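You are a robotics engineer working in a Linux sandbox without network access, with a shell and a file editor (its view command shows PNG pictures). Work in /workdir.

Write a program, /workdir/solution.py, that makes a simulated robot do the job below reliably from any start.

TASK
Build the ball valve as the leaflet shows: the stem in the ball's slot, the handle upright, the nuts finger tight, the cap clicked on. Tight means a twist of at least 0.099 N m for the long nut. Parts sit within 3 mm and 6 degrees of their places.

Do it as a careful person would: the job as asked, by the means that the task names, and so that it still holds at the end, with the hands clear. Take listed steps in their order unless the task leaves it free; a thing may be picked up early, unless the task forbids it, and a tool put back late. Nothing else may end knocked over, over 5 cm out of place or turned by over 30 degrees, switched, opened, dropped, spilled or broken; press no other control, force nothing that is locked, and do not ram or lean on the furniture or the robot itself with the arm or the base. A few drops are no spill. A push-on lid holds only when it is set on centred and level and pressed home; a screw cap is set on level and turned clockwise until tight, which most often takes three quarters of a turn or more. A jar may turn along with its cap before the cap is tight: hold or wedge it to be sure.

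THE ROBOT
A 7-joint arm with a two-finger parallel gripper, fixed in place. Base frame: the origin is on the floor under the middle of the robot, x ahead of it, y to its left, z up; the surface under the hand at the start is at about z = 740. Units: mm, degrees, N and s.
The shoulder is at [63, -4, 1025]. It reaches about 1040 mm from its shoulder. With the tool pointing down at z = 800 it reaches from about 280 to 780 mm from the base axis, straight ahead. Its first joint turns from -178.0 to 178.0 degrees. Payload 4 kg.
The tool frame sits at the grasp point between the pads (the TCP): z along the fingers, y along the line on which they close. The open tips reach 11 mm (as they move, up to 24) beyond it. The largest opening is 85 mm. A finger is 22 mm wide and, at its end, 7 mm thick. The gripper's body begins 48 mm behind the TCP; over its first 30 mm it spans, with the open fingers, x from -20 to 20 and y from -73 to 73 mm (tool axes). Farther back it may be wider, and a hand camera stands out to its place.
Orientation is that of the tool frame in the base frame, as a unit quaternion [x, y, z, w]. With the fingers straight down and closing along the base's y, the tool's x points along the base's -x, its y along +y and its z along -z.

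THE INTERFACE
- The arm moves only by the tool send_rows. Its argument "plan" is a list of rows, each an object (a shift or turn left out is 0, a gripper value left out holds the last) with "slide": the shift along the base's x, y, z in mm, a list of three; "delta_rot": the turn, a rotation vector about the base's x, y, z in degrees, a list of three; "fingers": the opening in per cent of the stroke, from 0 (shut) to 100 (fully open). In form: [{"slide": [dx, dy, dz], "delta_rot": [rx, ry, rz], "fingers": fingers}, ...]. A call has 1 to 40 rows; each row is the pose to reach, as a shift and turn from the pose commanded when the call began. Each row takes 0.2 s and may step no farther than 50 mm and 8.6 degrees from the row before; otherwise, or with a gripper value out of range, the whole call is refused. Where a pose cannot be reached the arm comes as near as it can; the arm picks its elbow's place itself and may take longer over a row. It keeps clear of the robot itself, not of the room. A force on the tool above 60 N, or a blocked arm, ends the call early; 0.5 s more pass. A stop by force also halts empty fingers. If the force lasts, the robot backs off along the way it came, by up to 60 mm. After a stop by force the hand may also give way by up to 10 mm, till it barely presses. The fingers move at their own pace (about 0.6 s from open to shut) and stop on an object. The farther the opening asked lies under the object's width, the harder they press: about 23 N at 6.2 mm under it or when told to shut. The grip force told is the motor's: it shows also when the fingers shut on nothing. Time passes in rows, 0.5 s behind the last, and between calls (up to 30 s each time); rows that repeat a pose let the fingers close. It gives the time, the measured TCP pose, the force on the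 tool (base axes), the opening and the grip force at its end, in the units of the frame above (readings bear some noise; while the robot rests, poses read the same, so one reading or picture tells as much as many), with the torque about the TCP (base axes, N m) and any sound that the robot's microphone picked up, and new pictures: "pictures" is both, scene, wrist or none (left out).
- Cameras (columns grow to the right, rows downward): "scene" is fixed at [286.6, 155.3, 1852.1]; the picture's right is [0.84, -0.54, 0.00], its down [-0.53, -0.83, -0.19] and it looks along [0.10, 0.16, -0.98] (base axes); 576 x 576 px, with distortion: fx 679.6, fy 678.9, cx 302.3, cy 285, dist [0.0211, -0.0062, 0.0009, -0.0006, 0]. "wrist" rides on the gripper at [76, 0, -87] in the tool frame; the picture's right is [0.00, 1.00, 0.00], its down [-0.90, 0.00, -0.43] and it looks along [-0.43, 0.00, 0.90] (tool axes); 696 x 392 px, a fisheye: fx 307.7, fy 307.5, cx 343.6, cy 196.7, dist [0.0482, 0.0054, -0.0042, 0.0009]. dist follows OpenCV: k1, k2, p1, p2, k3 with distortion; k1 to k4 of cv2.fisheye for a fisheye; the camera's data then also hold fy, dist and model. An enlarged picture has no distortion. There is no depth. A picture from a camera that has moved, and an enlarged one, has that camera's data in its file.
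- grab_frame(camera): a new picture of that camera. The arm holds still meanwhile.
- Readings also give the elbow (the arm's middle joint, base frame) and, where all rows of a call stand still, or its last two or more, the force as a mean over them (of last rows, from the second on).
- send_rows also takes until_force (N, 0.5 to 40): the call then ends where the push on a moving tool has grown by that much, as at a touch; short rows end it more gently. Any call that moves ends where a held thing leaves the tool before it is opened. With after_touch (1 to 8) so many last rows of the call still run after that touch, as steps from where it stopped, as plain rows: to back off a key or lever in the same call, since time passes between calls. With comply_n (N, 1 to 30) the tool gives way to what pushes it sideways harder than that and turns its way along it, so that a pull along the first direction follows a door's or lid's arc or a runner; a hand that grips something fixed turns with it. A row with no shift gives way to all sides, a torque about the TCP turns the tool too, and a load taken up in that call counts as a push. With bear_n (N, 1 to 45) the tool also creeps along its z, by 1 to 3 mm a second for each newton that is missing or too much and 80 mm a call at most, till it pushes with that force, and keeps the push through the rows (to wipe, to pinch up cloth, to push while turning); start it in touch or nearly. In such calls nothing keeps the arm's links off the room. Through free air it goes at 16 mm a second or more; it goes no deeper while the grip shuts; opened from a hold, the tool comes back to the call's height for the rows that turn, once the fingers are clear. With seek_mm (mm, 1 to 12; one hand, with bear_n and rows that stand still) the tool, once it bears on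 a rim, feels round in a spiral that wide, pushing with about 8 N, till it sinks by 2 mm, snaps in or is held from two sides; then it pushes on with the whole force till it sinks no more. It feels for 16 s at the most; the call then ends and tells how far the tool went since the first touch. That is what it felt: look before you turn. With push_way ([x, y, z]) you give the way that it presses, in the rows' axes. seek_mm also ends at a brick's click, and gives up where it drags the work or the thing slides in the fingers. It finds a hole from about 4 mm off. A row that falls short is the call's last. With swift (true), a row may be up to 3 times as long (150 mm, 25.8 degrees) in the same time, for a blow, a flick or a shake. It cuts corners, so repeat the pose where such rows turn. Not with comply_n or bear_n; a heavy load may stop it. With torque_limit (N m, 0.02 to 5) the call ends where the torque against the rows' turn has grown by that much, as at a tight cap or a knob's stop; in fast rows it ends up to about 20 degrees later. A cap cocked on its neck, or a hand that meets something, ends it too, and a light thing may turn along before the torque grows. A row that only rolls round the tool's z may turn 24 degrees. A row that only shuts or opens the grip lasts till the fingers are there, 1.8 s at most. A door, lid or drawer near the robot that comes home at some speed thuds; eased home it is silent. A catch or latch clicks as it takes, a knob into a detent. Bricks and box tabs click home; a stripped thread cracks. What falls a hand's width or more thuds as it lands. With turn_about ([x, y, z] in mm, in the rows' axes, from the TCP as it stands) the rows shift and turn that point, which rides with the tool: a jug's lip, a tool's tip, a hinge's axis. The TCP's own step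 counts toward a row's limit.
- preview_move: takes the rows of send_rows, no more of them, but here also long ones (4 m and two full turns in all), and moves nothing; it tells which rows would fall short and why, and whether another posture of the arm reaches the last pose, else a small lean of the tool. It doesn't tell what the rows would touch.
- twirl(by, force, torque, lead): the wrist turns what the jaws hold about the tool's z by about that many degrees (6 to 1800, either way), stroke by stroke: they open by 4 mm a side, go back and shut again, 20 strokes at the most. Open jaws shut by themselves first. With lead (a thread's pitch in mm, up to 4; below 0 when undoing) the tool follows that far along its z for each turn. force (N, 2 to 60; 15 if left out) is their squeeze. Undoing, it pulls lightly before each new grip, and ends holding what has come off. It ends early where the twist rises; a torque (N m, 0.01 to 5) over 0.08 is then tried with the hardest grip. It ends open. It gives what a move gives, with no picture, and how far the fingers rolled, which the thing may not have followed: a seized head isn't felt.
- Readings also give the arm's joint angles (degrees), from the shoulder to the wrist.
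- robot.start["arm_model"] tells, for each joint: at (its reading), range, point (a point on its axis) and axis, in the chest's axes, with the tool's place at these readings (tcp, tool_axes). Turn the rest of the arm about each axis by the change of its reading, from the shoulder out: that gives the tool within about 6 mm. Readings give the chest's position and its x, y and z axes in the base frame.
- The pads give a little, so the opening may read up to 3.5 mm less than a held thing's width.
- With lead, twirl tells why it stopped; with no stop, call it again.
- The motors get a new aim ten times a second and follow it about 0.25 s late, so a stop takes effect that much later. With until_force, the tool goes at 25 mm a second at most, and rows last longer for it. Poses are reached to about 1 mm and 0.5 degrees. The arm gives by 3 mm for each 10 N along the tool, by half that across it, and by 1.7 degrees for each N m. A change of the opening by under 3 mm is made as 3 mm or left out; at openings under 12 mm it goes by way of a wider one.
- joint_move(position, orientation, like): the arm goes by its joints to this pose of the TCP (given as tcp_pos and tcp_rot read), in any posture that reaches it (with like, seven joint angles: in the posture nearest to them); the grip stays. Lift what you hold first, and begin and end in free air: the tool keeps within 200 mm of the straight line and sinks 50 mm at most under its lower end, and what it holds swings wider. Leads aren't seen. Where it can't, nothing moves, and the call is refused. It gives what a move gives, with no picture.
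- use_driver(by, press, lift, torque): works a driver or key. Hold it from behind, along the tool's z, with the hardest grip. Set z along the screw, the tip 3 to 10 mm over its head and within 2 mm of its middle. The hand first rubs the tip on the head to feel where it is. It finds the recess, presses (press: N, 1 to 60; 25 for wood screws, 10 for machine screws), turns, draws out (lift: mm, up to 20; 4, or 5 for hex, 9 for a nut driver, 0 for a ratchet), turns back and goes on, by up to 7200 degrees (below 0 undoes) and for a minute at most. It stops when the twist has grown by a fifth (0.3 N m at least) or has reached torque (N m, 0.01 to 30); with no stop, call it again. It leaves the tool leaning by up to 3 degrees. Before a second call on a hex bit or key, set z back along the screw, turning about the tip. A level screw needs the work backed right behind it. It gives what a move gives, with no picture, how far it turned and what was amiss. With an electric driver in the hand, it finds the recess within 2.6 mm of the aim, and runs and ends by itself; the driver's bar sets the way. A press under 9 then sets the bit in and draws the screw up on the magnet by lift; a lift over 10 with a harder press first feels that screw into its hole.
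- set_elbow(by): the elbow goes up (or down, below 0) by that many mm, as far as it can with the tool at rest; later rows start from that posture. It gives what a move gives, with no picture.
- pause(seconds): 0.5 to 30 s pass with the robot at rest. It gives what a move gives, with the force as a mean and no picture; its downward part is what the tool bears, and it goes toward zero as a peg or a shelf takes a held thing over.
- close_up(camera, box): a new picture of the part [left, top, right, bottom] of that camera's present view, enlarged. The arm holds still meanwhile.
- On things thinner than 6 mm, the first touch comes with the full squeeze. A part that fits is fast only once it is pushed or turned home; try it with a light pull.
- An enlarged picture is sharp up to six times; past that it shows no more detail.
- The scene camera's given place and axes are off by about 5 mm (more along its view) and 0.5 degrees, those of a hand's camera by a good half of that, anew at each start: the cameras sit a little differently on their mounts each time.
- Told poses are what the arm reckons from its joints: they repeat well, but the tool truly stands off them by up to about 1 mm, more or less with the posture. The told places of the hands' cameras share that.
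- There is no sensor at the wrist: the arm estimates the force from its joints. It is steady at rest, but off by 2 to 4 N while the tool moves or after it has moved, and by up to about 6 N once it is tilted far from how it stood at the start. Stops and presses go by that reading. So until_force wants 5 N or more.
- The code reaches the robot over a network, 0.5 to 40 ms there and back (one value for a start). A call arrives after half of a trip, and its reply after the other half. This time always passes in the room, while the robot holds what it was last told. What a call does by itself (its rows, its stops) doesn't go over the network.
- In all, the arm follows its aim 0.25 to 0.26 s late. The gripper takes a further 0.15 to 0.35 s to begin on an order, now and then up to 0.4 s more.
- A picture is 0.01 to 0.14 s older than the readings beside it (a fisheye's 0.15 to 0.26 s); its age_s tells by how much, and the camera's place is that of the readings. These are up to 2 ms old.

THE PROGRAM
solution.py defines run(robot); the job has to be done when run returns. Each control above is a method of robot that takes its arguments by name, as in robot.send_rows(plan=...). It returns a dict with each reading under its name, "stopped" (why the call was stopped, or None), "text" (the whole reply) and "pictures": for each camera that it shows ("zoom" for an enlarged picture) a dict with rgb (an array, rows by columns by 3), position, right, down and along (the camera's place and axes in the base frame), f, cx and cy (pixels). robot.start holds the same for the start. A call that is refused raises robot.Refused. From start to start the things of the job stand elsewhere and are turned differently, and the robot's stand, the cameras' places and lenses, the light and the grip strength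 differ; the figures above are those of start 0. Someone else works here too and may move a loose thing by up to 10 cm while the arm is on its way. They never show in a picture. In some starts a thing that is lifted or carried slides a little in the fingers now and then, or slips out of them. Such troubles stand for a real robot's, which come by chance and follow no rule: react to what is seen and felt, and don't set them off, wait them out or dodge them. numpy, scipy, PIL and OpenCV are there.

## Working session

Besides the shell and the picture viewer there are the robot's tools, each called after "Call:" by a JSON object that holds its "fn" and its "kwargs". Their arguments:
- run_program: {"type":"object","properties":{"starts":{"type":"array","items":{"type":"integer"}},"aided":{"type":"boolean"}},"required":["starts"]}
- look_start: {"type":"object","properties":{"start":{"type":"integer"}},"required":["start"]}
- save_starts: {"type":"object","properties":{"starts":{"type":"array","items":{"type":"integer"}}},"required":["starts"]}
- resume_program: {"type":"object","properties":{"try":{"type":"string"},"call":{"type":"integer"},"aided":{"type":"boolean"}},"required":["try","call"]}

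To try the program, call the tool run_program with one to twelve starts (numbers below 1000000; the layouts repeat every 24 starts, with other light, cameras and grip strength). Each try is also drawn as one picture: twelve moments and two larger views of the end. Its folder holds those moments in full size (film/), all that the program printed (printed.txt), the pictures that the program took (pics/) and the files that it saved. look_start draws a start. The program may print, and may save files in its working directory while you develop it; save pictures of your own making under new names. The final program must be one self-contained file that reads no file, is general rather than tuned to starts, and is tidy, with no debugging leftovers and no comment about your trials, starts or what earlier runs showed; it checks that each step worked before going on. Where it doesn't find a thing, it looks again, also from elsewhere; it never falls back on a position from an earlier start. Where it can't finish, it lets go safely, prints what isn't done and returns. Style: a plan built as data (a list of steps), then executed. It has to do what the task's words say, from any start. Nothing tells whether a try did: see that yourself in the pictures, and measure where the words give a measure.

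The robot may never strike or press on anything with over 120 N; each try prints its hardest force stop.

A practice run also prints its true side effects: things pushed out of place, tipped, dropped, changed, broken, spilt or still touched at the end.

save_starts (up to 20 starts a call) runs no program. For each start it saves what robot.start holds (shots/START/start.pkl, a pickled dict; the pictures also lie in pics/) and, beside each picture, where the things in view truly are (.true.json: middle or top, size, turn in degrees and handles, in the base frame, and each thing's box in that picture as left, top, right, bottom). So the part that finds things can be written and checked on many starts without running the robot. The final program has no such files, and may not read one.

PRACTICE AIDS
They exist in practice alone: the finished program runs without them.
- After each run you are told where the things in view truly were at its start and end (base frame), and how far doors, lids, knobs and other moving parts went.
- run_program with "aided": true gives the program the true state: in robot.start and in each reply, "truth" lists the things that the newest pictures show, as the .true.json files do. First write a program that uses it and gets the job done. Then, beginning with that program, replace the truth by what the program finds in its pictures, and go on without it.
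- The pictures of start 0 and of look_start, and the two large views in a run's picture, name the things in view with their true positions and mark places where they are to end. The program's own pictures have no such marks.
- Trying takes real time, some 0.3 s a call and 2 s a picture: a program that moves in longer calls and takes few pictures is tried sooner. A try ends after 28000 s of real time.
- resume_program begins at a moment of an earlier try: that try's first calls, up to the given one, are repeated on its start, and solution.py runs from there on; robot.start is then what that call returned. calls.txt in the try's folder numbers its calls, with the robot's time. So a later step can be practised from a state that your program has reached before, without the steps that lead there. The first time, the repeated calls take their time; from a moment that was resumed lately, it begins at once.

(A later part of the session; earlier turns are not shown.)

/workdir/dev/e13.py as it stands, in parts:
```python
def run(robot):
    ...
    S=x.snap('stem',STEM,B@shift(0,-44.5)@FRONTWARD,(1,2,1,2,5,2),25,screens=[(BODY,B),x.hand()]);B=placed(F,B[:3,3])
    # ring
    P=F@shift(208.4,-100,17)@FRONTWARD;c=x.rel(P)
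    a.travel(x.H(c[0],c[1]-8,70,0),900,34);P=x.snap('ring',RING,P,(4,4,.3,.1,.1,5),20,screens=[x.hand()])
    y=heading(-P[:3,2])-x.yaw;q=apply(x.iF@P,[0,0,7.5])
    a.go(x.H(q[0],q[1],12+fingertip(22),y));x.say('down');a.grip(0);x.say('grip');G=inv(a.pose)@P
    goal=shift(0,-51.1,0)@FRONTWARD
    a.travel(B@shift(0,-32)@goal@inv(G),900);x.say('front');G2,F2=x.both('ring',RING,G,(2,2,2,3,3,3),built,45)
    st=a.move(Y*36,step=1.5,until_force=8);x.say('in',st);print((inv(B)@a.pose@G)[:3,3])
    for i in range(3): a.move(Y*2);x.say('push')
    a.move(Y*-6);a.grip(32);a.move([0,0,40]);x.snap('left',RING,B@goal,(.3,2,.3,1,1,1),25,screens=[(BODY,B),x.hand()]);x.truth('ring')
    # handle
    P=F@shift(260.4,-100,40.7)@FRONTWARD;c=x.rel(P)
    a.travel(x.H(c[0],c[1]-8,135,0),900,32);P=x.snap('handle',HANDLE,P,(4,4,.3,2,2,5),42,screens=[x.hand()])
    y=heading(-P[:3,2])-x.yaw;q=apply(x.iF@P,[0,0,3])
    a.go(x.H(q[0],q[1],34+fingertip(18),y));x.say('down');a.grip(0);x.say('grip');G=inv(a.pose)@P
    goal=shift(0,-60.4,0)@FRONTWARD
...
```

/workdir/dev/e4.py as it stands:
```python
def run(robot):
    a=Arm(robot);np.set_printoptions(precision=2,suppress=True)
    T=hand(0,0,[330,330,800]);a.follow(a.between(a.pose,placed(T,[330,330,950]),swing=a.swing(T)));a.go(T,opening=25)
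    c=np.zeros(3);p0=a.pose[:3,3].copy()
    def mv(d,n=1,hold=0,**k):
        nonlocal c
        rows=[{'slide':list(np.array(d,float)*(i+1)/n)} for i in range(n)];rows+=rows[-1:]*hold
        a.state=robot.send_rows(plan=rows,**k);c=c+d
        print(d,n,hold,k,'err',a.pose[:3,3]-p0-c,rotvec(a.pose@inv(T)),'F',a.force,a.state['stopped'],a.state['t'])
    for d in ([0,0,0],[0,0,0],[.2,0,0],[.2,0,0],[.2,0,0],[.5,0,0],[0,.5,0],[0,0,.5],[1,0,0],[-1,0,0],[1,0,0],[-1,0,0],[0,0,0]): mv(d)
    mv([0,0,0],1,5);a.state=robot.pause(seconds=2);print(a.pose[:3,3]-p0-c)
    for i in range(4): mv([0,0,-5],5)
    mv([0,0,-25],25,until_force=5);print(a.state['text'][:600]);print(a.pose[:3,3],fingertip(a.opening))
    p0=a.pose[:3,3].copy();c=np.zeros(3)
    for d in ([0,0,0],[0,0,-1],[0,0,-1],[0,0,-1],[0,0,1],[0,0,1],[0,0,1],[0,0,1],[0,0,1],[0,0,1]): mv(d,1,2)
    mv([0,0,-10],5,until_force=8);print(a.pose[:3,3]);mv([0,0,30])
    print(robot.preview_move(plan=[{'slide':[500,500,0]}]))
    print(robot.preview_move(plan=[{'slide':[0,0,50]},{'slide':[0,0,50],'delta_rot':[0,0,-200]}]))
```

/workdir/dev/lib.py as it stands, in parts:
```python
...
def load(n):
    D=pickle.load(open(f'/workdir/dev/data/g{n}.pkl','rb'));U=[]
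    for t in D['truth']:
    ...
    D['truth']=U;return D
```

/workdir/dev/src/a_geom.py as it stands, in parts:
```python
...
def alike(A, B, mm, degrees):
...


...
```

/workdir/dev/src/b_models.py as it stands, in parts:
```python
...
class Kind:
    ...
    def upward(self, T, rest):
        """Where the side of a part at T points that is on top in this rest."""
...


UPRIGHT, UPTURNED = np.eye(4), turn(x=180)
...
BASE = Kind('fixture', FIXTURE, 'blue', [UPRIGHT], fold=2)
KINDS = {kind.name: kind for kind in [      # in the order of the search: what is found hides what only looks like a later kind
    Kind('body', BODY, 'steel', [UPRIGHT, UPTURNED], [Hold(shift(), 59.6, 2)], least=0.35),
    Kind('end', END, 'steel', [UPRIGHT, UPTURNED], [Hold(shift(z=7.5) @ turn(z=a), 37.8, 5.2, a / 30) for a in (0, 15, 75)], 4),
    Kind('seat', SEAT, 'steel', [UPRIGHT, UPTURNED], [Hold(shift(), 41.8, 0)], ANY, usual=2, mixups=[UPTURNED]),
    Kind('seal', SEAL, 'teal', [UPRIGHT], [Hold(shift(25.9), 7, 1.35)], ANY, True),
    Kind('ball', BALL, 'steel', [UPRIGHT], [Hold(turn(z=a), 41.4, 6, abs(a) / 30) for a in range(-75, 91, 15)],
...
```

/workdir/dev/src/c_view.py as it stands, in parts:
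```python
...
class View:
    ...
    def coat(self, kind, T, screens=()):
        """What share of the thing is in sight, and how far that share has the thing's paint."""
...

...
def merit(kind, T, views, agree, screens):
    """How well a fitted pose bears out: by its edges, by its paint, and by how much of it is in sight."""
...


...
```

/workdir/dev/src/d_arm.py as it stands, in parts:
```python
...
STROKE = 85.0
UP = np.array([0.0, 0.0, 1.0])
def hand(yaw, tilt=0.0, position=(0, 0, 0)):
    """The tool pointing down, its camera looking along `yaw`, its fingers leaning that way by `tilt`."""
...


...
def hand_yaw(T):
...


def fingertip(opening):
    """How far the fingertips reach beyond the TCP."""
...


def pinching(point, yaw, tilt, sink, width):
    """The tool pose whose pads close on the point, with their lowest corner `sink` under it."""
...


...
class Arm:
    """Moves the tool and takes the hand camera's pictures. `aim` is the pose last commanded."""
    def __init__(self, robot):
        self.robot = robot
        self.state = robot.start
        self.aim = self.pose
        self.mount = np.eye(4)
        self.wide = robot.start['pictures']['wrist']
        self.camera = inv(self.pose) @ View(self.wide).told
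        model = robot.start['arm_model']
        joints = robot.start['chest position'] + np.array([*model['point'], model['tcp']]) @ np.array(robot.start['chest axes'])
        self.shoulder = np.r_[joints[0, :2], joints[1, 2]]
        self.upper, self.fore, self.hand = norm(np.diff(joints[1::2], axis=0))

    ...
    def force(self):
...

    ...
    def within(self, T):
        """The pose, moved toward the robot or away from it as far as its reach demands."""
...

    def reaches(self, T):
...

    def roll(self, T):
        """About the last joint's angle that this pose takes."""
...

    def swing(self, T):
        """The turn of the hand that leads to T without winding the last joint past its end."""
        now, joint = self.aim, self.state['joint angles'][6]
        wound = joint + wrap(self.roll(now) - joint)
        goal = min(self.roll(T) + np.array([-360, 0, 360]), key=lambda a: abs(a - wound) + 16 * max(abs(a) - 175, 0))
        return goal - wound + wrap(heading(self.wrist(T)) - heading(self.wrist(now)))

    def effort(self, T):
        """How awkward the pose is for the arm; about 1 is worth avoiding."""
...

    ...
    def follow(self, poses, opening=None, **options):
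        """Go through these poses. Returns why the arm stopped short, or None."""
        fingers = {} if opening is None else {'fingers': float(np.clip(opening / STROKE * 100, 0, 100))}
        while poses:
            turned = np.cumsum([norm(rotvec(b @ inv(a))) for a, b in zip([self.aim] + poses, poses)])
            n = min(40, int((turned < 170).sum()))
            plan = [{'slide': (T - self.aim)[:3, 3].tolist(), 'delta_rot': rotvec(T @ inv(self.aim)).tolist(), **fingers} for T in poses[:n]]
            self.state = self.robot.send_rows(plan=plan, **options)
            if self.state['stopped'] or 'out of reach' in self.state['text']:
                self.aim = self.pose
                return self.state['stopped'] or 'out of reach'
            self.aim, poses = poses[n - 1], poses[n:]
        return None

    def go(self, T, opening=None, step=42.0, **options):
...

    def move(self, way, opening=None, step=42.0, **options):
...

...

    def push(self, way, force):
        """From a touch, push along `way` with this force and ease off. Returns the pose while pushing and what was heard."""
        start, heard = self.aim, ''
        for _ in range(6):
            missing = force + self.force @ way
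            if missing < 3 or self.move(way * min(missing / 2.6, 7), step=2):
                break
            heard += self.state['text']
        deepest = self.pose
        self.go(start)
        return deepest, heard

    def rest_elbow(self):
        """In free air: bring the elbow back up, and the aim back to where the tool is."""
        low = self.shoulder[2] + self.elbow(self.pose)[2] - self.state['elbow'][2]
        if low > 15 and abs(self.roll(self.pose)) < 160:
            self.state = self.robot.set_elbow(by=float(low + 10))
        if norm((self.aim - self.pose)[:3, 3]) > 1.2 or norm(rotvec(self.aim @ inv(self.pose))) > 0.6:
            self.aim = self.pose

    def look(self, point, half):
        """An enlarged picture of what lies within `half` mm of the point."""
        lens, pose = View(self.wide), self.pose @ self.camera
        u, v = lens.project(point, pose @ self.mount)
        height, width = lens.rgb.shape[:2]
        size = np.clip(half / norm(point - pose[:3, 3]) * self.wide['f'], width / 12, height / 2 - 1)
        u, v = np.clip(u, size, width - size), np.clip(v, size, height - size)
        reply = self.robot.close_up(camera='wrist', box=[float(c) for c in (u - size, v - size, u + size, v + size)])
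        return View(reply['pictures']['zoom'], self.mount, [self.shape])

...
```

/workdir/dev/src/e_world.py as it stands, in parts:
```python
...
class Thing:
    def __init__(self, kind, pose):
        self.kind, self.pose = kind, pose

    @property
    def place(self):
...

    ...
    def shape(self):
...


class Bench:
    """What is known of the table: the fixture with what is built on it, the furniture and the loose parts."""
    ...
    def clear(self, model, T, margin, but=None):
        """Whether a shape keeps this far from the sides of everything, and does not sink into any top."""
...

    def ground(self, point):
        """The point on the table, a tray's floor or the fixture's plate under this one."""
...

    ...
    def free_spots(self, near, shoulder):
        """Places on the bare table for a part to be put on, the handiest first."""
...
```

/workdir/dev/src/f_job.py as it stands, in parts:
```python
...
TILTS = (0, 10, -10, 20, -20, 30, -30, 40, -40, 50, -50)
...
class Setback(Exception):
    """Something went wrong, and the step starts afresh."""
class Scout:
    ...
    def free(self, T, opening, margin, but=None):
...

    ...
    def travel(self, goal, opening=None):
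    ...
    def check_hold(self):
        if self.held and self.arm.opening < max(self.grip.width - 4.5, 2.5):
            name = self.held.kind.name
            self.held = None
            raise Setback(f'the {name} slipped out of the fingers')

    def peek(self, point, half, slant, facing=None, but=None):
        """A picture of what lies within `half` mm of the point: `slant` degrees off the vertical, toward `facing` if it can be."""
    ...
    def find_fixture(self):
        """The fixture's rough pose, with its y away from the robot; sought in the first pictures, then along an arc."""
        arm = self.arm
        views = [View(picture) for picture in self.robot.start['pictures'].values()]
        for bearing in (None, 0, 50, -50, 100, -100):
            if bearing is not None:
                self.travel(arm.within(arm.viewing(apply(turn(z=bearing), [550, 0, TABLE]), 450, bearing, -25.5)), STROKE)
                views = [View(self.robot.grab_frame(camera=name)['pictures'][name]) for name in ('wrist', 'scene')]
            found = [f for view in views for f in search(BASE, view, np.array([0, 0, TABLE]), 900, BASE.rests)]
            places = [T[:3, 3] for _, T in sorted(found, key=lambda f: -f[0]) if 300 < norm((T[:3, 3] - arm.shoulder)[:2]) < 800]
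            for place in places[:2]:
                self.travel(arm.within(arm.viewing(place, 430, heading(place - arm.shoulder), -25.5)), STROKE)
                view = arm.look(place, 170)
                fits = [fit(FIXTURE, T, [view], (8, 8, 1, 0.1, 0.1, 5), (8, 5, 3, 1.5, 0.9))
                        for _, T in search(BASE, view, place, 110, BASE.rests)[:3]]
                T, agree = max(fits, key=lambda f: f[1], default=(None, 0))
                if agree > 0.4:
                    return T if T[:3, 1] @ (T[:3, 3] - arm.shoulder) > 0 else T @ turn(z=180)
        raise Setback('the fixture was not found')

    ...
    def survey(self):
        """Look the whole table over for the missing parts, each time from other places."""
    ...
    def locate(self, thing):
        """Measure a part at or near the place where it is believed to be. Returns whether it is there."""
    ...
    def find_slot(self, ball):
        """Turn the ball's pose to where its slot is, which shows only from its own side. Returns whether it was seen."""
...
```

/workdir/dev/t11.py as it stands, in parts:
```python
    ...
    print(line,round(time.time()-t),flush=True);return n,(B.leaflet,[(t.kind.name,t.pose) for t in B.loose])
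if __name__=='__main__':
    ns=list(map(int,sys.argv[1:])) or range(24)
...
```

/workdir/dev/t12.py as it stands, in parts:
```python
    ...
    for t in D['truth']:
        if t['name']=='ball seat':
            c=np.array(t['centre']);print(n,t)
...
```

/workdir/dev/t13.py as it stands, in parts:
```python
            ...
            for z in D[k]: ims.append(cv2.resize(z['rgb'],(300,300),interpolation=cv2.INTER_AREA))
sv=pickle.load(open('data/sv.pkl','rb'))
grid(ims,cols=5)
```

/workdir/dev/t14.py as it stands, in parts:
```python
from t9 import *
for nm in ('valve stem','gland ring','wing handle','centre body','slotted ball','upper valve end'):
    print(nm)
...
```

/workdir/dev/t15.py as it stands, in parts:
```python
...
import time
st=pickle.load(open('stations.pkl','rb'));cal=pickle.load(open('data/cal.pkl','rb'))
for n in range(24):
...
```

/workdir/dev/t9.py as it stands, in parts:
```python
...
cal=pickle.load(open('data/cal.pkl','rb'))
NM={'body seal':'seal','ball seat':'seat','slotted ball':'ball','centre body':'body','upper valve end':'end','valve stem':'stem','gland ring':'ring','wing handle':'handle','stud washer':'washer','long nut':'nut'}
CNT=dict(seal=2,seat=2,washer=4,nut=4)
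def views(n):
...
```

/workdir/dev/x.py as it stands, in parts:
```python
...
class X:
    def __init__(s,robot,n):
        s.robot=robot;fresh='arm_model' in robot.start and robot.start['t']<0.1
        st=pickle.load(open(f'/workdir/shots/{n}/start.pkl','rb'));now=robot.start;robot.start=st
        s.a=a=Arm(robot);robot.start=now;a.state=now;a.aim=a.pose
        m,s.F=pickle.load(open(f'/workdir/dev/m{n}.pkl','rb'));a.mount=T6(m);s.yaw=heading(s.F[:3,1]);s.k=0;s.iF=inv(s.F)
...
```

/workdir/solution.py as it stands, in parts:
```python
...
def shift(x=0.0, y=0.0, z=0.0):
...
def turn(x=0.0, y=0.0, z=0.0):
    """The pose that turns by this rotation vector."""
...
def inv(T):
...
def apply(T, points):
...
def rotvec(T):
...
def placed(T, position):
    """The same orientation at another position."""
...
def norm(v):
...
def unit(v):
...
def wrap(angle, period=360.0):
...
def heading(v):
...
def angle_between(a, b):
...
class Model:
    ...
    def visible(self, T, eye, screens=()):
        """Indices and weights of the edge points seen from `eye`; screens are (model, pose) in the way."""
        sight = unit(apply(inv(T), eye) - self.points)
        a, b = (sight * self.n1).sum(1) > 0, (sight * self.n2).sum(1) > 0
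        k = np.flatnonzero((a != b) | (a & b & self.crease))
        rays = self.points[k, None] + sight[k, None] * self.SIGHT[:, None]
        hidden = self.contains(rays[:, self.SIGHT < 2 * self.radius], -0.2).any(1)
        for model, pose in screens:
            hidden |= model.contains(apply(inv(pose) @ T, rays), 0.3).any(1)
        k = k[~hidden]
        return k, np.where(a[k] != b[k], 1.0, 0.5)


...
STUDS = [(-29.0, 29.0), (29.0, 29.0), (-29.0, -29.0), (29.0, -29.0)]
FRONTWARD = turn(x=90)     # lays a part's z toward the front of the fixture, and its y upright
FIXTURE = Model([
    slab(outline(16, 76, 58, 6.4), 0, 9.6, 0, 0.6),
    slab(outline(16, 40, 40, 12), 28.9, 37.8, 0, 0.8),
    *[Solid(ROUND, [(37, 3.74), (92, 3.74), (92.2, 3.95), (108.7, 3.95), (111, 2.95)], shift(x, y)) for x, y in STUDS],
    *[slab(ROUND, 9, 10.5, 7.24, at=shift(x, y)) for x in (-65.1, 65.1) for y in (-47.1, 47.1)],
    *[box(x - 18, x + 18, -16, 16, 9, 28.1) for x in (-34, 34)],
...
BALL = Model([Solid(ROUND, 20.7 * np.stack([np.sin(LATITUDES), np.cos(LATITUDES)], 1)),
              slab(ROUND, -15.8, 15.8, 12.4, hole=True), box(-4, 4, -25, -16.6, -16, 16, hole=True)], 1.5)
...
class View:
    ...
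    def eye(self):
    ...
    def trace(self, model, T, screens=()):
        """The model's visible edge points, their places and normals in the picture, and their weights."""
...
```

```bash
cd /workdir/dev/src; cat > g_build.py <<'E'


# ---------------------------------------------------------------- handling the parts

# The tool pose that takes a part, the part's pose in the tool frame, its width there, and the opening to come and go with.
Grip = namedtuple('Grip', 'pose carry width opening')
ROOMS = ((10, 2.5), (7, 1.5), (5, 0.6))         # how much wider than a part the fingers open, and how far they keep off all else
NUDGES = ((0, 0), (0, 0), (0.9, 0), (-0.9, 0), (0, 0.9), (0, -0.9), (1.3, 1.3), (-1.3, -1.3), (1.3, -1.3), (-1.3, 1.3))


def key(T):
    return (T.round(1) + 0.0).tobytes()


class Handler(Scout):
    """Picks parts up, sets them aside and brings them to their places."""

    def grips(self, thing, holds):
        """All ways to pinch the part that are within reach, each with its cost."""
        for hold, S in product(holds, thing.kind.twins):
            U = thing.pose @ S @ hold.frame
            for side, tilt in product((90, -90), TILTS) if abs(U[2, 0]) < 0.1 else ():
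                H = pinching(U[:3, 3], heading(U[:3, 0]) + side, tilt, hold.sink, hold.width)
                if self.arm.reaches(H):
                    yield hold.cost + abs(tilt) / 20 + self.arm.effort(H), Grip(H, inv(H) @ thing.pose @ S, hold.width, None)

    def roomy(self, T, width, room, but):
        """Whether the fingers can come to this pose, or leave it, and close on a part."""
        gap, margin = room
        return (self.free(T, width + gap, margin, but) and self.free(T, width, margin, but)
                and all(self.free(T @ shift(z=-back), width + gap, margin, but) for back in (20, 45)))

    def choose(self, thing, options, placing):
        """Of options (cost, grip, how), the cheapest that has room and for which `placing` finds the part's next pose."""
        taken, put = {}, {}
        options = [(cost + 1.5 * k, room, grip, how) for cost, grip, how in options for k, room in enumerate(ROOMS)]
        for _, room, grip, how in sorted(options, key=lambda o: o[0]):
            taking, putting = (room, key(grip.pose)), (room, key(grip.carry), how)
            if put.get(putting, True) is not None:
                if taking not in taken:
                    taken[taking] = self.roomy(grip.pose, grip.width, room, thing)
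                if taken[taking]:
                    put[putting] = placing(grip, how, room)
                    if put[putting] is not None:
                        return grip._replace(opening=grip.width + room[0]), put[putting]
        return None

    def plan_fit(self, thing, place):
        """A grip with which the part can go straight to its place, and its pose there; or None."""
        kind, goal, way = thing.kind, self.bench.fixture @ place.goal, self.bench.fixture[:3, :3] @ place.way
        holds = [hold if place.sink is None else hold._replace(sink=place.sink) for hold in kind.holds]

        def leaning(Q, grip):
            """How far the hand leans there; at the front of the valve its camera has to look at it."""
            T = Q @ inv(grip.carry)
            return 180 if T[:3, 0] @ way > 0.3 > abs(way[2]) else angle_between(T[:3, 2], -UP)

        def placing(grip, _, room):
            goals = [goal @ S for S in kind.twins[:kind.fold] if leaning(goal @ S, grip) < leaning(goal, grip) + 3]
            for Q in sorted(goals, key=lambda Q: self.arm.effort(Q @ inv(grip.carry))):
                poses = [shift(*-way * back) @ Q @ inv(grip.carry) for back in np.linspace(place.short, place.stops[0], 4)]
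                if all(self.free(T, grip.width + room[0], room[1], thing) for T in poses):
                    return Q
            return None

        return self.choose(thing, [(cost + leaning(goal, grip) / 15, grip, None) for cost, grip in self.grips(thing, holds)
                                   if leaning(goal, grip) < place.lean], placing)

    def plan_aside(self, thing, wanted):
        """A grip, and a pose on the bare table to put the part in: turned as `wanted`, if one tilt of the hand does that."""
        kind, spots, options = thing.kind, self.bench.free_spots(thing.place, self.arm.shoulder), []
        tops = [(0 if angle_between(kind.upward(wanted, rest), UP) < 5 else 5, S[:3, :3] @ rest[2, :3])
                for rest in kind.rests for S in kind.twins[::max(kind.fold // 2, 1)]] + [(7, None)]
        for (cost, grip), (loss, top) in product(self.grips(thing, kind.holds), tops):
            x, y, z = grip.pose[2, :3] if top is None else grip.carry[:3, :3] @ top
            tilt = round(np.degrees(np.arctan2(-x, -z)), 1)
            if abs(y) < 0.12 and abs(tilt) < 56:
                options.append((cost + loss + abs(tilt) / 30 + (tilt > 30), grip, tilt))
        return self.choose(thing, options, lambda grip, tilt, room: self.spare_pose(thing, grip, tilt, room, spots))

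    def spare_pose(self, thing, grip, tilt, room, spots):
        """A pose on one of the spots in which the tilted hand can leave the part; or None."""
        model = thing.kind.model
        for spot in spots[:20:4]:
            poses = [hand(yaw, tilt) @ grip.carry for yaw in range(0, 360, 30)]
            poses = [placed(Q, spot - UP * (apply(Q, model.points)[:, 2].min() - Q[2, 3])) for Q in poses]
            for Q in sorted(poses, key=lambda Q: self.arm.effort(Q @ inv(grip.carry)))[:5]:
                if self.roomy(Q @ inv(grip.carry), grip.width, room, thing) and self.bench.clear(model, Q, 5, thing):
                    return Q
        return None

    def pick(self, thing, grip):
        """Take the part, after a last look from just over it."""
        arm, kind, screens = self.arm, thing.kind, self.bench.screens(thing)
        self.travel(grip.pose @ shift(z=-45), grip.opening)
        view = arm.look(thing.place, kind.model.radius + 14)
        T, agree = fit(kind.model, thing.pose, [view], (2, 2, 0.005, 0.005, 0.005, 0.05), (3, 1.6, 0.9, 0.5), screens)
        if merit(kind, T, [view], agree, screens) < 0.6 * kind.least or not alike(T, thing.pose, 4, 8):
            raise Setback(f'the {kind.name} has been moved')
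        pose, thing.pose = T @ inv(thing.pose) @ grip.pose, T
        arm.go(pose @ shift(z=-45))
        arm.go(pose, step=5, until_force=9)
        if not alike(arm.pose, pose, 2, 2):
            arm.go(pose @ shift(z=-45))
            raise Setback(f'the fingers met something beside the {kind.name}')
        arm.grip(0)
        if abs(arm.opening - grip.width + 0.5) > 3.5:
            arm.grip(max(grip.opening, arm.opening + 5))
            arm.go(pose @ shift(z=-45))
            raise Setback(f'the fingers did not close on the {kind.name}')
        carry = inv(arm.pose) @ pose @ grip.carry
        carry[1, 3] = grip.carry[1, 3]
        self.bench.loose.remove(thing)
        self.held, self.grip = Thing(kind, carry), grip
        arm.move(UP * 25, step=13)
        self.check_hold()

    def let_go(self):
        """Open, and draw the fingers back. Returns the part, where it was let go."""
        arm, thing = self.arm, Thing(self.held.kind, self.arm.pose @ self.held.pose)
        self.held = None
        arm.grip(self.grip.opening)
        arm.go(arm.aim @ shift(z=-45), step=15)
        return thing

    def put_down(self, pose):
        tool = pose @ inv(self.held.pose)
        self.travel(shift(z=25) @ tool)
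        self.arm.go(shift(z=-1.5) @ tool, step=3, until_force=6)
        self.bench.loose.append(self.let_go())

    def line_up(self, place, goal):
        """From one picture of both, correct where the held part is and where it is to go. Returns the latter."""
        arm, bench, kind = self.arm, self.bench, self.held.kind
        T = arm.pose @ self.held.pose
        view = arm.look(T[:3, 3], max(kind.model.radius + 16, 50))
        firm, slid = (fit(kind.model, T, [view], spread, reaches, bench.screens(), arm.pose) for spread, reaches in (
            ((1, 0.3, 0.02, 0.05, 0.05, 0.05), (2, 1, 0.5)), ((4, 1, 4, 1, 8, 1), (7, 4, 2, 1, 0.5))))
        T, agree = slid if slid[1] > firm[1] + 0.1 else firm
        if agree < 0.5 * kind.least:
            raise Setback(f'the {kind.name} does not sit in the fingers as it should')
        self.held.pose = inv(arm.pose) @ T
        onto = next((thing for thing in bench.built if thing.kind.name == place.onto), Thing(BASE, bench.fixture))
        screens = [shape for shape in bench.screens() if shape[0] is not onto.kind.model] + [(kind.model, T)]
        seen, agree = fit(onto.kind.model, onto.pose, [view], (1, 1, 0.02, 0.005, 0.005, 0.2), (1.6, 0.9, 0.5), screens)
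        return seen @ inv(onto.pose) @ goal if agree > 0.2 and alike(seen, onto.pose, 2.5, 3) else goal

    def insert(self, place, goal):
        """Bring the held part to its place, and keep hold of it."""
        arm, axes = self.arm, self.bench.fixture[:3, :3]
        way = axes @ place.way
        sideways = np.array([axes[:, 0], np.cross(way, axes[:, 0])])

        def at(pose, back):
            return shift(*-way * back) @ pose @ inv(self.held.pose)

        def left(pose):
            return (pose - arm.pose @ self.held.pose)[:3, 3] @ way

        self.travel(at(goal, place.stops[0]))
        entry = arm.aim
        try:
            for before, stop in zip(place.stops, place.stops[1:]):
                seen = self.line_up(place, goal)
                arm.go(at(seen, before))
                arm.go(at(seen, stop), step=5, until_force=8)
                self.check_hold()
            for nudge in NUDGES:
                seen = shift(*nudge @ sideways) @ self.line_up(place, goal)
                arm.go(at(seen, place.stops[-1]), step=5)
                arm.go(at(seen, -place.past), step=2, until_force=8)
                if place.force and left(seen) < place.short + 3:
                    arm.push(way, place.force)
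                self.check_hold()
                if left(seen) < place.short:
                    return
                arm.go(at(seen, place.stops[-1]), step=5)
            raise Setback(f'the {self.held.kind.name} does not go in')
        except Setback:
            arm.move(way * min((entry - arm.aim)[:3, 3] @ way, 0), step=8)
            raise
E
cat > h_job.py <<'E'


# ---------------------------------------------------------------- the job

DOWNWARD, BACKWARD = -UP, np.array([0.0, 1.0, 0.0])
PITCH = 1.25

# How a part goes in. goal: its pose in the fixture's frame; way: the way in; stops: how far before the goal it is lined up
# with the thing named by `onto`; short: how far before the goal it may be let go; past: how far beyond it is aimed;
# lean: how far the hand may lean; sink: the fingertips' depth, if not the usual; force: the push while it is held;
# press: the opening with which the fingers push on it afterwards, and how far its face is from its middle;
# tight: it always needs that push.
Place = namedtuple('Place', 'kind goal stops short way onto past lean sink force press tight',
                   defaults=[DOWNWARD, 'fixture', 2.5, 12, None, 0, None, False])


class Job(Handler):
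    def find(self, place):
        """The handiest of the loose parts that suit the place, measured."""
        kind, measured = KINDS[place.kind], []

        def awkward(thing):
            turned = angle_between(kind.upward(thing.pose, place.goal), UP) // 60
            doubt = 0.25 if turned > 1 and thing not in measured else 1
            return turned * doubt + thing.trouble + norm(thing.place - self.arm.shoulder) / 2000

        for fresh in (False, True):
            if fresh:
                self.survey()
            while things := [thing for thing in self.bench.loose if thing.kind is kind]:
                thing = min(things, key=awkward)
                if thing in measured:
                    return thing
                if self.locate(thing):
                    measured.append(thing)
        raise Setback(f'no {kind.name} was found')

    def fetch(self, place):
        """Take a part so that it can go to its place; it is set down and taken anew if need be. Returns its pose there."""
        for _ in range(4):
            thing = self.find(place)
            plan = self.plan_fit(thing, place) if thing.kind.model is not BALL or self.find_slot(thing) else None
            if plan:
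                self.pick(thing, plan[0])
                return plan[1]
            plan = self.plan_aside(thing, place.goal)
            if not plan:
                thing.trouble += 1
                raise Setback(f'the {thing.kind.name} cannot be gripped where it lies')
            self.pick(thing, plan[0])
            self.put_down(plan[1])
        raise Setback(f'the {place.kind} cannot be gripped as it has to be')

    def press(self, place, force):
        """Push a part home: down with the fingertips, at four points, or backward with the fingers' sides."""
        arm, fixture, (opening, face) = self.arm, self.bench.fixture, place.press
        way, point = fixture[:3, :3] @ place.way, place.goal[:3, 3] - place.way * face
        upright = place.way is DOWNWARD
        for yaws in ((90, 270), (0, 180)) if upright else ((90,),):
            tips = point if upright else point - [0, 11, 6]
            T = min((fixture @ hand(yaw, 0, tips + UP * fingertip(opening)) for yaw in yaws), key=arm.effort)
            before = shift(*-way * (place.short + 8)) @ T
            self.travel(before, opening)
            arm.go(shift(*way * 3) @ T, step=2, until_force=6)
            arm.push(way, force)
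            arm.go(before, step=10)

    def inspect(self, place):
        """Look at a place. Returns the part that is seen at or near it, if any, and whether it sits right."""
        kind, fixture = KINDS[place.kind], self.bench.fixture
        goal, upright = fixture @ place.goal, place.way is DOWNWARD
        thing, facing = Thing(kind, goal), heading(fixture[:3, 1]) if kind.model is BALL else None
        view = self.peek(thing.place, kind.model.radius + 20, 42 if upright else 10, facing, thing)
        spread = (0.05, 0.05, 3, 2, 2, 1) if upright else (0.5, 3, 0.05, 0.1, 2, 1)
        fits = [fit(kind.model, shift(*fixture[:3, :3] @ place.way * -back) @ goal, [view], spread, (2, 1, 0.5), self.bench.screens(), fixture)
                for back in (0, 3, 6)]
        thing.pose, agree = max(fits, key=lambda f: f[1])
        if kind.model is BALL:
            thing.pose, contrast = slot_in(view, thing.pose)
            agree *= contrast > 0.4
        if agree * np.sqrt(view.coat(kind, thing.pose, self.bench.screens())[1]) < 0.6 * kind.least:
            return None, False
        return thing, alike(thing.pose, goal, 2.3, 5)

    def screw(self, torque):
        """Turn the nut between the fingers until it takes this twist."""
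        for _ in range(4):
            self.arm.twirl(1800, torque, PITCH)
            if 'twist' in (self.arm.state['stopped'] or ''):
                return
        raise Setback('the nut does not get tight')

    def build(self, place):
        """Fetch a part, fit it and see that it sits right."""
        arm = self.arm
        goal = self.fetch(place)
        arm.heard = ''
        self.insert(place, goal)
        if place.kind == 'nut':
            self.screw(0.04)
        self.let_go()
        if place.tight and 'snap' not in arm.heard:
            self.press(place, 30)
        thing, right = self.inspect(place)
        if thing and not right and place.press:
            self.press(place, 48)
            thing, right = self.inspect(place)
        if not right:
            print('NOT RIGHT')
        self.bench.built.append(Thing(KINDS[place.kind], goal))
        self.missing[place.kind] -= 1

    def tighten(self, place, torque):
        arm, (hold, *_) = self.arm, KINDS['nut'].holds
        nut = self.bench.fixture @ place.goal
        T = min((pinching(nut[:3, 3], heading(nut[:3, 0]) + yaw, 0, hold.sink, hold.width) for yaw in range(45, 360, 90)), key=arm.effort)
        self.travel(shift(z=16) @ T, 23)
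        arm.go(T, step=4, until_force=8)
        self.screw(torque)
        arm.move(UP * 30, step=15)

    def withdraw(self):
        self.travel(self.arm.within(self.bench.fixture @ hand(90, 0, (0, -120, 330))), STROKE)

    def recover(self):
        """After a setback: put down whatever is held."""
        if self.held:
            T = self.arm.pose
            tilt = np.degrees(np.arctan2(-T[2, 0], -T[2, 2]))
            grip, spots = self.grip._replace(carry=self.held.pose), self.bench.free_spots(T[:3, 3], self.arm.shoulder)
            pose = self.spare_pose(self.held, grip, tilt, ROOMS[1], spots)
            self.put_down(pose)


NUTS = [Place('nut', shift(x, y, 110.7), (17,), 13.5, lean=2, past=-6) for x, y in STUDS]
CROSSWISE = [NUTS[k] for k in (0, 3, 1, 2)]
PLAN = [
    ('find the fixture and the parts', Job.set_up),
    ('lower seal', Job.build, Place('seal', shift(z=39.2), (85, 13), 9, past=-2, press=(52, 1.35), tight=True)),
    ('lower seat, cup up', Job.build, Place('seat', shift(z=45.3), (80, 10), 2.5, press=(30, 5.45))),
    ('ball, slot to the front', Job.build, Place('ball', shift(z=62.8), (75, 14), 2)),
    ('centre body', Job.build, Place('body', shift(z=62.8), (80, 40), 2.5, press=(52, 21.8))),
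    ('stem', Job.build, Place('stem', shift(0, -45.2, 62.8) @ FRONTWARD, (36,), 1, BACKWARD, 'body', 0, 56, press=(0, 28.1))),
    ('upper seat, cup down', Job.build, Place('seat', shift(z=80) @ UPTURNED, (50, 15), 5, past=0, sink=-2, press=(26, 5.45))),
    ('upper seal', Job.build, Place('seal', shift(z=86), (40, 6), 3, past=1)),
    ('upper end', Job.build, Place('end', shift(z=96.3), (45, 28), 5.5, press=(52, 0.4), tight=True)),
    *[(f'washer {k + 1}', Job.build, Place('washer', shift(x, y, 97.7), (19,), 3, past=0)) for k, (x, y) in enumerate(STUDS)],
    *[(f'nut {k + 1}', Job.build, nut) for k, nut in enumerate(CROSSWISE)],
    *[(f'nut {k + 1} to {torque} N m', Job.tighten, nut, torque) for torque in (0.12, 0.16) for k, nut in enumerate(CROSSWISE)],
    ('gland ring', Job.build, Place('ring', shift(0, -51.1, 62.4) @ FRONTWARD, (33, 21), 2, BACKWARD, 'stem', lean=56, press=(14, 5.07))),
    ('handle, upright', Job.build, Place('handle', shift(0, -60.4, 62.1) @ FRONTWARD, (22, 11), 2, BACKWARD, 'stem', lean=56, press=(12, 4.1))),
    ('cap, clicked on', Job.build, Place('cap', shift(0, -71.9, 61.7) @ FRONTWARD, (13,), 2.5, BACKWARD, 'stem', lean=56, force=16,
                                         press=(0, 7.45), tight=True)),
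    ('take the hand away', Job.withdraw),
]
ATTEMPTS = 6


def run(robot):
    job = Job(robot)
    job.missing = Counter(details[0].kind for _, action, *details in PLAN if action is Job.build)
    execute(job, PLAN)


def execute(job, plan):
    for done, (title, action, *details) in enumerate(plan):
        for _ in range(ATTEMPTS):
            try:
                job.recover()
                action(job, *details)
                break
            except Setback as setback:
                print(f'{title}: {setback}')
        else:
            print('Not done:', '; '.join(step[0] for step in plan[done:]))
            return
    print('The valve is built.')
E
python3 - <<'E'
s=open('d_arm.py').read()
s=s.replace("""        self.mount = np.eye(4)
        self.wide""","""        self.mount, self.heard = np.eye(4), ''
        self.wide""")
s=s.replace("""            self.state = self.robot.send_rows(plan=plan, **options)
""","""            self.state = self.robot.send_rows(plan=plan, **options)
            self.heard += self.state['text'].partition('heard:')[2].partition('\\n')[0]
""")
i=s.index("    def push(");j=s.index("    def rest_elbow")
s=s[:i]+'''    def push(self, way, force):
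        """From a touch, push along `way` with this force; then ease off, staying where the push has led."""
        for _ in range(8):
            missing = force + self.force @ way
            if missing < 3 or self.move(way * min(missing / 2.6, 6), step=2):
                break
        self.move(way * min((self.pose - self.aim)[:3, 3] @ way, 0), step=5)

    def twirl(self, degrees, torque, lead):
        self.state = self.robot.twirl(by=degrees, force=15, torque=torque, lead=lead)
        self.aim = self.pose

'''+s[j:]
open('d_arm.py','w').write(s)
s=open('e_world.py').read()
s=s.replace("""        self.kind, self.pose = kind, pose
""","""        self.kind, self.pose = kind, pose
        self.trouble = 0        # how often it could not be gripped
""")
open('e_world.py','w').write(s)
s=open('f_job.py').read()
s=s.replace("""            name = self.held.kind.name
            self.held = None
            raise Setback(f'the {name} slipped out of the fingers')
""","""            thing, self.held = Thing(self.held.kind, self.arm.pose @ self.held.pose), None
            thing.pose[:3, 3] = self.bench.ground(thing.place) + UP * thing.kind.rests[0][2, 3]
            self.bench.loose.append(thing)
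            raise Setback(f'the {thing.kind.name} slipped out of the fingers')
""")
open('f_job.py','w').write(s)
E
cd ..; cat > dbg.py <<'E'


# ======================= dev only
import pickle,os,time,sys,json
np.set_printoptions(precision=2,suppress=True,linewidth=200)
class Spy:
    def __init__(s,robot,n=0): s._r=robot;s.n=n;s.start=robot.start;s.Refused=robot.Refused;s.t=robot.start['t'];s.truth=None
    def __getattr__(s,k):
        f=getattr(s._r,k)
        def g(**a):
            s.n+=1;r=f(**a);s.t=r.get('t',s.t)
            if 'truth' in r and r['truth']: s.truth=r['truth']
            if k not in('close_up','grab_frame','preview_move'):
                x=tail(r)
                if x and not (a.get('until_force') and 'changed by as much' in x and 'heard' not in x): log('   !',k,x[:260],'J',np.round(r['joint angles']).astype(int).tolist() if 'reach' in x else '')
            return r
        return g
def tail(st):
    known=('t:','tcp_','wrist_f','torque:','opening','grip_f','joint','elbow','chest','mean force')
    return ' / '.join(l for l in st['text'].split('\n') if l and not l.startswith(known))
JOB=None;LOG=open('log.txt','w');NP=[0]
def log(*a):
    print(f'[{JOB.robot.n} {JOB.robot.t:.0f}s]' if JOB else '',*a,file=LOG,flush=True)
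def rel(T):
    if JOB.bench is None: return T[:3,3]
    T=inv(JOB.bench.fixture)@T;return np.r_[T[:3,3],rotvec(T)].round(1)
def dif(T,U): 
    R=JOB.bench.fixture[:3,:3].T if JOB.bench else np.eye(3)
    return np.r_[R@(T-U)[:3,3],R@rotvec(T@inv(U))].round(1)
NAMES={id(k.model):n for n,k in KINDS.items()};NAMES[id(FIXTURE)]='fixture'
TN={'body seal':'seal','ball seat':'seat','slotted ball':'ball','centre body':'body','upper valve end':'end','valve stem':'stem','gland ring':'ring','wing handle':'handle','stud washer':'washer','long nut':'nut','stem cap':'cap'}
_fit=fit;FITS=[]
def fit(model,T,views,spread,reaches=(1.6,.9,.5),screens=(),axes=np.eye(4)):
    r=_fit(model,T,views,spread,reaches,screens,axes);FITS.append((model,T,views,r,list(screens)));return r
def snap(name,view,items,screens=()):
    im=np.clip(view.rgb,0,255).astype(np.uint8).copy()
    for m,T in items:
        for u,w in view.trace(m,T,[*[s for s in screens if s[0] is not m or not alike(s[1],T,5,400)],*[i for i in items if i[0] is not m],*view.hand])[1][::2]: cv2.circle(im,(int(u),int(w)),1,(255,0,0),-1)
    cv2.putText(im,f'{NP[0]} {name}',(5,30),0,1.1,(255,255,0),2);cv2.imwrite(f's{NP[0]:03d}.jpg',im[...,::-1]);NP[0]+=1;return f's{NP[0]-1:03d}'
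_look=Arm.look;VIEWS=[]
def look(s,point,half):
    v=_look(s,point,half);VIEWS.append(v);del VIEWS[:-8];return v
Arm.look=look
def true(name,T):
    c=[t for t in JOB.robot.truth or [] if TN.get(t['name'])==name]
    if not c: return ''
    t=min(c,key=lambda t:norm(t['centre']-T[:3,3]));return f"true-est {(t['centre']-T[:3,3])@JOB.bench.fixture[:3,:3]} tilt {t['tilt']} yaw {wrap(t['yaw']-heading(JOB.bench.fixture[:3,0])):.0f}"
def keep(name,**d):
    def pv(v): return (dict(v.data,rgb=cv2.imencode('.jpg',v.data['rgb'],[1,95])[1]),v.hand[0][1] if v.hand else None,JOB.arm.opening)
    if 'views' in d: d['views']=[pv(v) for v in d['views']]
    pickle.dump(dict(d,state=state()),open(f'k{NP[0]:03d}_{name}.pkl','wb'))
def after(cls,name):
    def deco(f):
        o=getattr(cls,name)
        def g(s,*a,**k):
            FITS.clear();t=time.process_time();pre=[x.pose.copy() for x in a if isinstance(x,Thing)]
            try: r=o(s,*a,**k)
            except Setback as e:
                if name in('line_up','pick'):
                    log(name,'SETBACK',e,[round(x[3][1],2) for x in FITS],snap(name+' FAIL',VIEWS[-1],[(FITS[0][0],FITS[0][3][0])]) if FITS else '')
                raise
            f(s,r,pre,time.process_time()-t,*a,**k);return r
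        setattr(cls,name,g)
    return deco
@after(Scout,'survey')
def _(s,r,pre,t): log('survey',f'{t:.0f}cpu',' '.join(f"{x.kind.name}{rel(x.pose)[:2].round().astype(int).tolist()}" for x in s.bench.loose),'leaflet',rel(s.bench.leaflet))
@after(Bench,'spot')
def _(s,r,pre,t,kind,areas,*a,**k): log(' spot',kind.name,[round(m,2) for m,_ in r[:6]],f'{t:.0f}cpu',snap('spot '+kind.name,areas[0][0],[(kind.model,T) for m,T in r[:1]]) if len(areas)==1 else '')
@after(Bench,'measure')
def _(s,r,pre,t,thing,views):
    keep('measure',views=views,kind=thing.kind.name,pre=pre[0],pose=thing.pose,truth=JOB.robot.truth)
    log(' measure',thing.kind.name,round(r,2),rel(thing.pose),'fits',[round(x[3][1],2) for x in FITS],true(thing.kind.name,thing.pose),f'{t:.0f}cpu',snap('measure',views[1],[thing.shape],s.screens(thing)))
_slot=slot_in
def slot_in(view,T):
    r=_slot(view,T);log(' slot',round(r[1],2),rel(r[0]),'seen from',round(wrap(heading(T[:3,3]-view.eye)-heading(r[0][:3,1]))),true('ball',r[0]),snap('slot',view,[(BALL,r[0])]));return r
def gs(p):
    if not p: return None
    g,Q=p;f=lambda T:f'yaw {wrap(hand_yaw(T)-heading(JOB.bench.fixture[:3,1])):.0f} tilt {np.degrees(np.arctan2(-T[2,0],-T[2,2])):.0f} roll {JOB.arm.roll(T):.0f}'
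    return f'w{g.width} o{g.opening} pick {f(g.pose)} -> {rel(Q)[:3]} {f(Q@inv(g.carry))}'
@after(Handler,'plan_fit')
def _(s,r,pre,t,*a): log(' plan_fit',gs(r),f'{t:.0f}cpu')
@after(Handler,'plan_aside')
def _(s,r,pre,t,*a): log(' plan_aside',gs(r),f'{t:.0f}cpu')
@after(Handler,'pick')
def _(s,r,pre,t,thing,grip): log(' pick',round(FITS[0][3][1],2),'moved',dif(thing.pose,pre[0]),'op',s.arm.opening,'carry',(s.held.pose-grip.carry)[:3,3],snap('pick',VIEWS[-1],[thing.shape]))
@after(Handler,'line_up')
def _(s,r,pre,t,place,goal):
    keep('line_up',views=VIEWS[-1:],start=FITS[0][1],goal=goal,truth=JOB.robot.truth,tool=s.arm.pose)
    A=inv(s.arm.pose);d=lambda x:np.r_[(A@x[3][0]-A@x[1])[:3,3],A[:3,:3]@rotvec(x[3][0]@inv(x[1]))].round(1)
    log(' line_up firm',round(FITS[0][3][1],2),d(FITS[0]),'slid',round(FITS[1][3][1],2),d(FITS[1]),'onto',round(FITS[-1][3][1],2),dif(r,goal)[[0,1,2,5]],'op',s.arm.opening,
        snap('line_up',VIEWS[-1],[(s.held.kind.model,s.arm.pose@s.held.pose),(FITS[-1][0],FITS[-1][3][0])],s.bench.screens()))
@after(Job,'inspect')
def _(s,r,pre,t,place):
    goal=s.bench.fixture@place.goal;T=r[0].pose if r[0] else goal;keep('inspect',views=VIEWS[-1:],goal=goal,kind=place.kind,truth=JOB.robot.truth)
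    log(' inspect',r[1],[round(x[3][1],2) for x in FITS],'coat',np.round(VIEWS[-1].coat(KINDS[place.kind],T,s.bench.screens()),2),dif(T,goal),true(place.kind,goal),snap('inspect',VIEWS[-1],[(KINDS[place.kind].model,T)],s.bench.screens()))
_follow=Arm.follow
def follow(s,poses,opening=None,**o):
    r=_follow(s,poses,opening,**o)
    if o and JOB.bench: log('  guarded','STOP' if r else 'end','off',dif(s.pose,poses[-1])[:3],'F',s.force@JOB.bench.fixture[:3,:3],*(('part',rel(s.pose@JOB.held.pose)[:3]) if JOB.held else ()))
    return r
Arm.follow=follow
_move=Arm.move;_push=Arm.push
def push(s,way,force):
    tr=[];p=s.pose
    def mv(*a,**k): r=_move(s,*a,**k);tr.append((round(float((s.pose-p)[:3,3]@way),1),round(float(-s.force@way))));return r
    s.move=mv;r=_push(s,way,force);del s.move;log('  push from',rel(p)[:3],tr);return r
Arm.push=push
_tw=Arm.twirl
def twirl(s,*a): r=_tw(s,*a);log('  twirl',rel(s.pose)[:3],'op',s.opening);return r
Arm.twirl=twirl
def state():
    j=JOB;b=j.bench;th=lambda l:[(t.kind.name,t.pose) for t in l]
    return dict(mount=j.arm.mount,n=j.robot.n,missing=j.missing,surveys=j.surveys,bench=b and (b.fixture,b.leaflet,th(b.loose),th(b.built)),held=j.held and (j.held.kind.name,j.held.pose))
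def restore(j,S):
    j.arm.mount=S['mount'];j.missing=S['missing'];j.surveys=S['surveys']
    if S['bench']:
        F,L,lo,bu=S['bench'];b=j.bench=Bench(F);b.leaflet=L;b.loose=[Thing(KINDS[k],T) for k,T in lo];b.built=[Thing(KINDS[k],T) for k,T in bu]
def run(robot):
    global JOB
    cfg=CFG;n=int(os.getcwd().split('start')[-1]);first=0
    if robot.start['t']>0.1:
        d=glob.glob(f"/workdir/runs/{cfg['from']:03d}_start{n}")[0];first=cfg['step'];S=pickle.load(open(f'{d}/step{first:02d}.pkl','rb'))
        now=robot.start;spy=Spy(robot,S['n']);spy.start=pickle.load(open(d+'/start.pkl','rb'));JOB=job=Job(spy);job.arm.state=S['last'];job.arm.aim=S['aim'];restore(job,S)
    else:
        spy=Spy(robot);JOB=job=Job(spy);job.missing=Counter(d[0].kind for _,a,*d in PLAN if a is Job.build)
    pickle.dump(dict(spy.start),open('start.pkl','wb'))
    def wrapped(k,title,action):
        seen=[]
        def g(job,*d):
            if not seen: pickle.dump(dict(state(),last={a:b for a,b in job.arm.state.items() if a!='pictures'},aim=job.arm.aim),open(f'step{k:02d}.pkl','wb'))
            seen.append(1);log(f'== {k} {title}' if len(seen)==1 else f'== retry {k} {title}')
            try: return action(job,*d)
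            except Setback as e: log('SETBACK',e);raise
        return g
    t=time.time()
    execute(job,[(p[0],wrapped(k,*p[:2]),*p[2:]) for k,p in enumerate(PLAN)][first:cfg.get('stop',99)])
    log('END real',round(time.time()-t),'cpu',round(time.process_time()))
import glob
E
cat > mk.sh <<'E'
#!/bin/bash
# mk.sh "dict(...)"  -> solution.py with the dev harness
cd /workdir/dev; cat src/*.py dbg.py > ../solution.py; echo "CFG=${1:-dict()}" >> ../solution.py; python3 -m py_compile ../solution.py
E
chmod +x mk.sh; cat > t16.py <<'E'
# offline planner test on the surveyed layouts
from lib import *
import sys,time
from multiprocessing import Pool
sv=pickle.load(open('data/sv.pkl','rb'));cal=pickle.load(open('data/cal.pkl','rb'))
class R: pass
def one(n):
    r=R();r.start=load(n)['start'];j=Job(r);F=cal[n][1];b=j.bench=Bench(F);b.leaflet=sv[n][0];line=f'{n}:'
    for k,T in sv[n][1]:
        kind=KINDS[k];rest=max(kind.rests,key=lambda R:kind.upward(T,R)[2]);ax=kind.upward(T,rest)
        T=placed(turn(*unit(np.cross(ax,UP))*angle_between(ax,UP))@T,b.ground(T[:3,3])+UP*rest[2,3]);b.loose.append(Thing(kind,T))
    t0=time.time()
    for title,a,*d in PLAN:
        if a is not Job.build: continue
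        p=d[0];th=[t for t in b.loose if t.kind.name==p.kind][0];t=time.time()
        if p.kind=='seat': th.pose=placed(p.goal,th.place)
        if p.kind=='ball': th.pose=th.pose@turn(z=37*n)
        line+=' '+p.kind
        for _ in range(3):
            r=j.plan_fit(th,p);tl=lambda T:f'{np.degrees(np.arctan2(-T[2,0],-T[2,2])):.0f}'
            if r: line+=f'({tl(r[0].pose)},{r[0].opening-r[0].width:.0f})';break
            r=j.plan_aside(th,p.goal)
            if not r: line+='!!!';break
            line+=f'[{tl(r[0].pose)}>{tl(r[1]@inv(r[0].carry))},{r[0].opening-r[0].width:.0f}]';th.pose=r[1]
        if time.time()-t>8: line+=f'<{time.time()-t:.0f}s>'
        b.loose.remove(th);b.built.append(Thing(th.kind,F@p.goal))
    print(line.replace('(0,10)','').replace('(-0,10)',''),round(time.time()-t0),flush=True)
if __name__=='__main__': Pool(2).map(one,list(map(int,sys.argv[1:])) or range(24),1)
E
timeout 550 python3 t16.py 0 1 4 8 12 15 22 13
```

```text
0: seal[-40>-40,10] seat ball body stem seat seal(0,5) end washer washer washer(0,7) washer(10,10) nut[40>-50,10] nut[0>0,10][40>-50,10] nut[40>-50,10] nut[40>-50,10] ring(30,10) handle cap(10,10) 10
1: seal[30>30,7] seat ball body stem seat seal[-30>-30,7] end washer washer washer washer nut[40>-50,10] nut[40>-50,10] nut[0>0,10][40>-50,10] nut[40>-50,10] ring(30,10) handle cap(10,10) 14
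4: seal[-40>-40,7] seat ball body stem seat seal[-30>-30,10] end washer washer washer washer nut[0>0,10][40>-50,10] nut[0>0,10][40>-50,10] nut[40>-50,10] nut[40>-50,10] ring(30,10) handle cap(10,10) 13
8: seal[-40>-40,7] seat ball body stem seat seal(0,5) end[-20>-20,10] washer washer washer washer nut[40>-50,10] nut[-20>-20,10][40>-50,10] nut[40>-50,10] nut[40>-50,10] ring(20,10) handle cap(10,10) 11
12: seal[-40>-40,10] seat ball[20>20,10] body stem seat seal[30>30,10] end washer washer washer(10,10) washer(-10,5) nut[0>0,10][40>-50,10] nut[40>-50,10] nut[0>0,10][40>-50,10] nut[0>0,10][40>-50,10] ring(30,10) handle cap(10,10) 17
15: seal[-30>-30,7] seat ball[-30>-30,10] body stem(-10,10) seat seal[-30>-30,10] end washer washer washer washer(-10,5) nut[0>0,10][40>-50,10] nut[0>0,10][40>-50,10] nut[-20>-20,10][0>0,10][40>-50,10] nut[20>20,10][40>-50,10] ring(30,10) handle cap(50,5) 16
22: seal(-10,5) seat(10,7) ball body!!! stem seat seal[-30>-30,7] end washer washer washer(-10,10) washer(10,10) nut[-20>-20,10][0>0,10][40>-50,10] nut[40>-50,10] nut[40>-50,10] nut[-10>-10,10][40>-50,10] ring(20,7) handle cap(10,5) 10
13: seal[30>30,10] seat ball body stem seat seal[-30>-30,7] end washer washer washer washer(0,7) nut[40>-50,10] nut[40>-50,10] nut[-10>-10,10][40>-50,10] nut[0>0,10][40>-50,10] ring(30,10) handle cap(10,10) 15
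```

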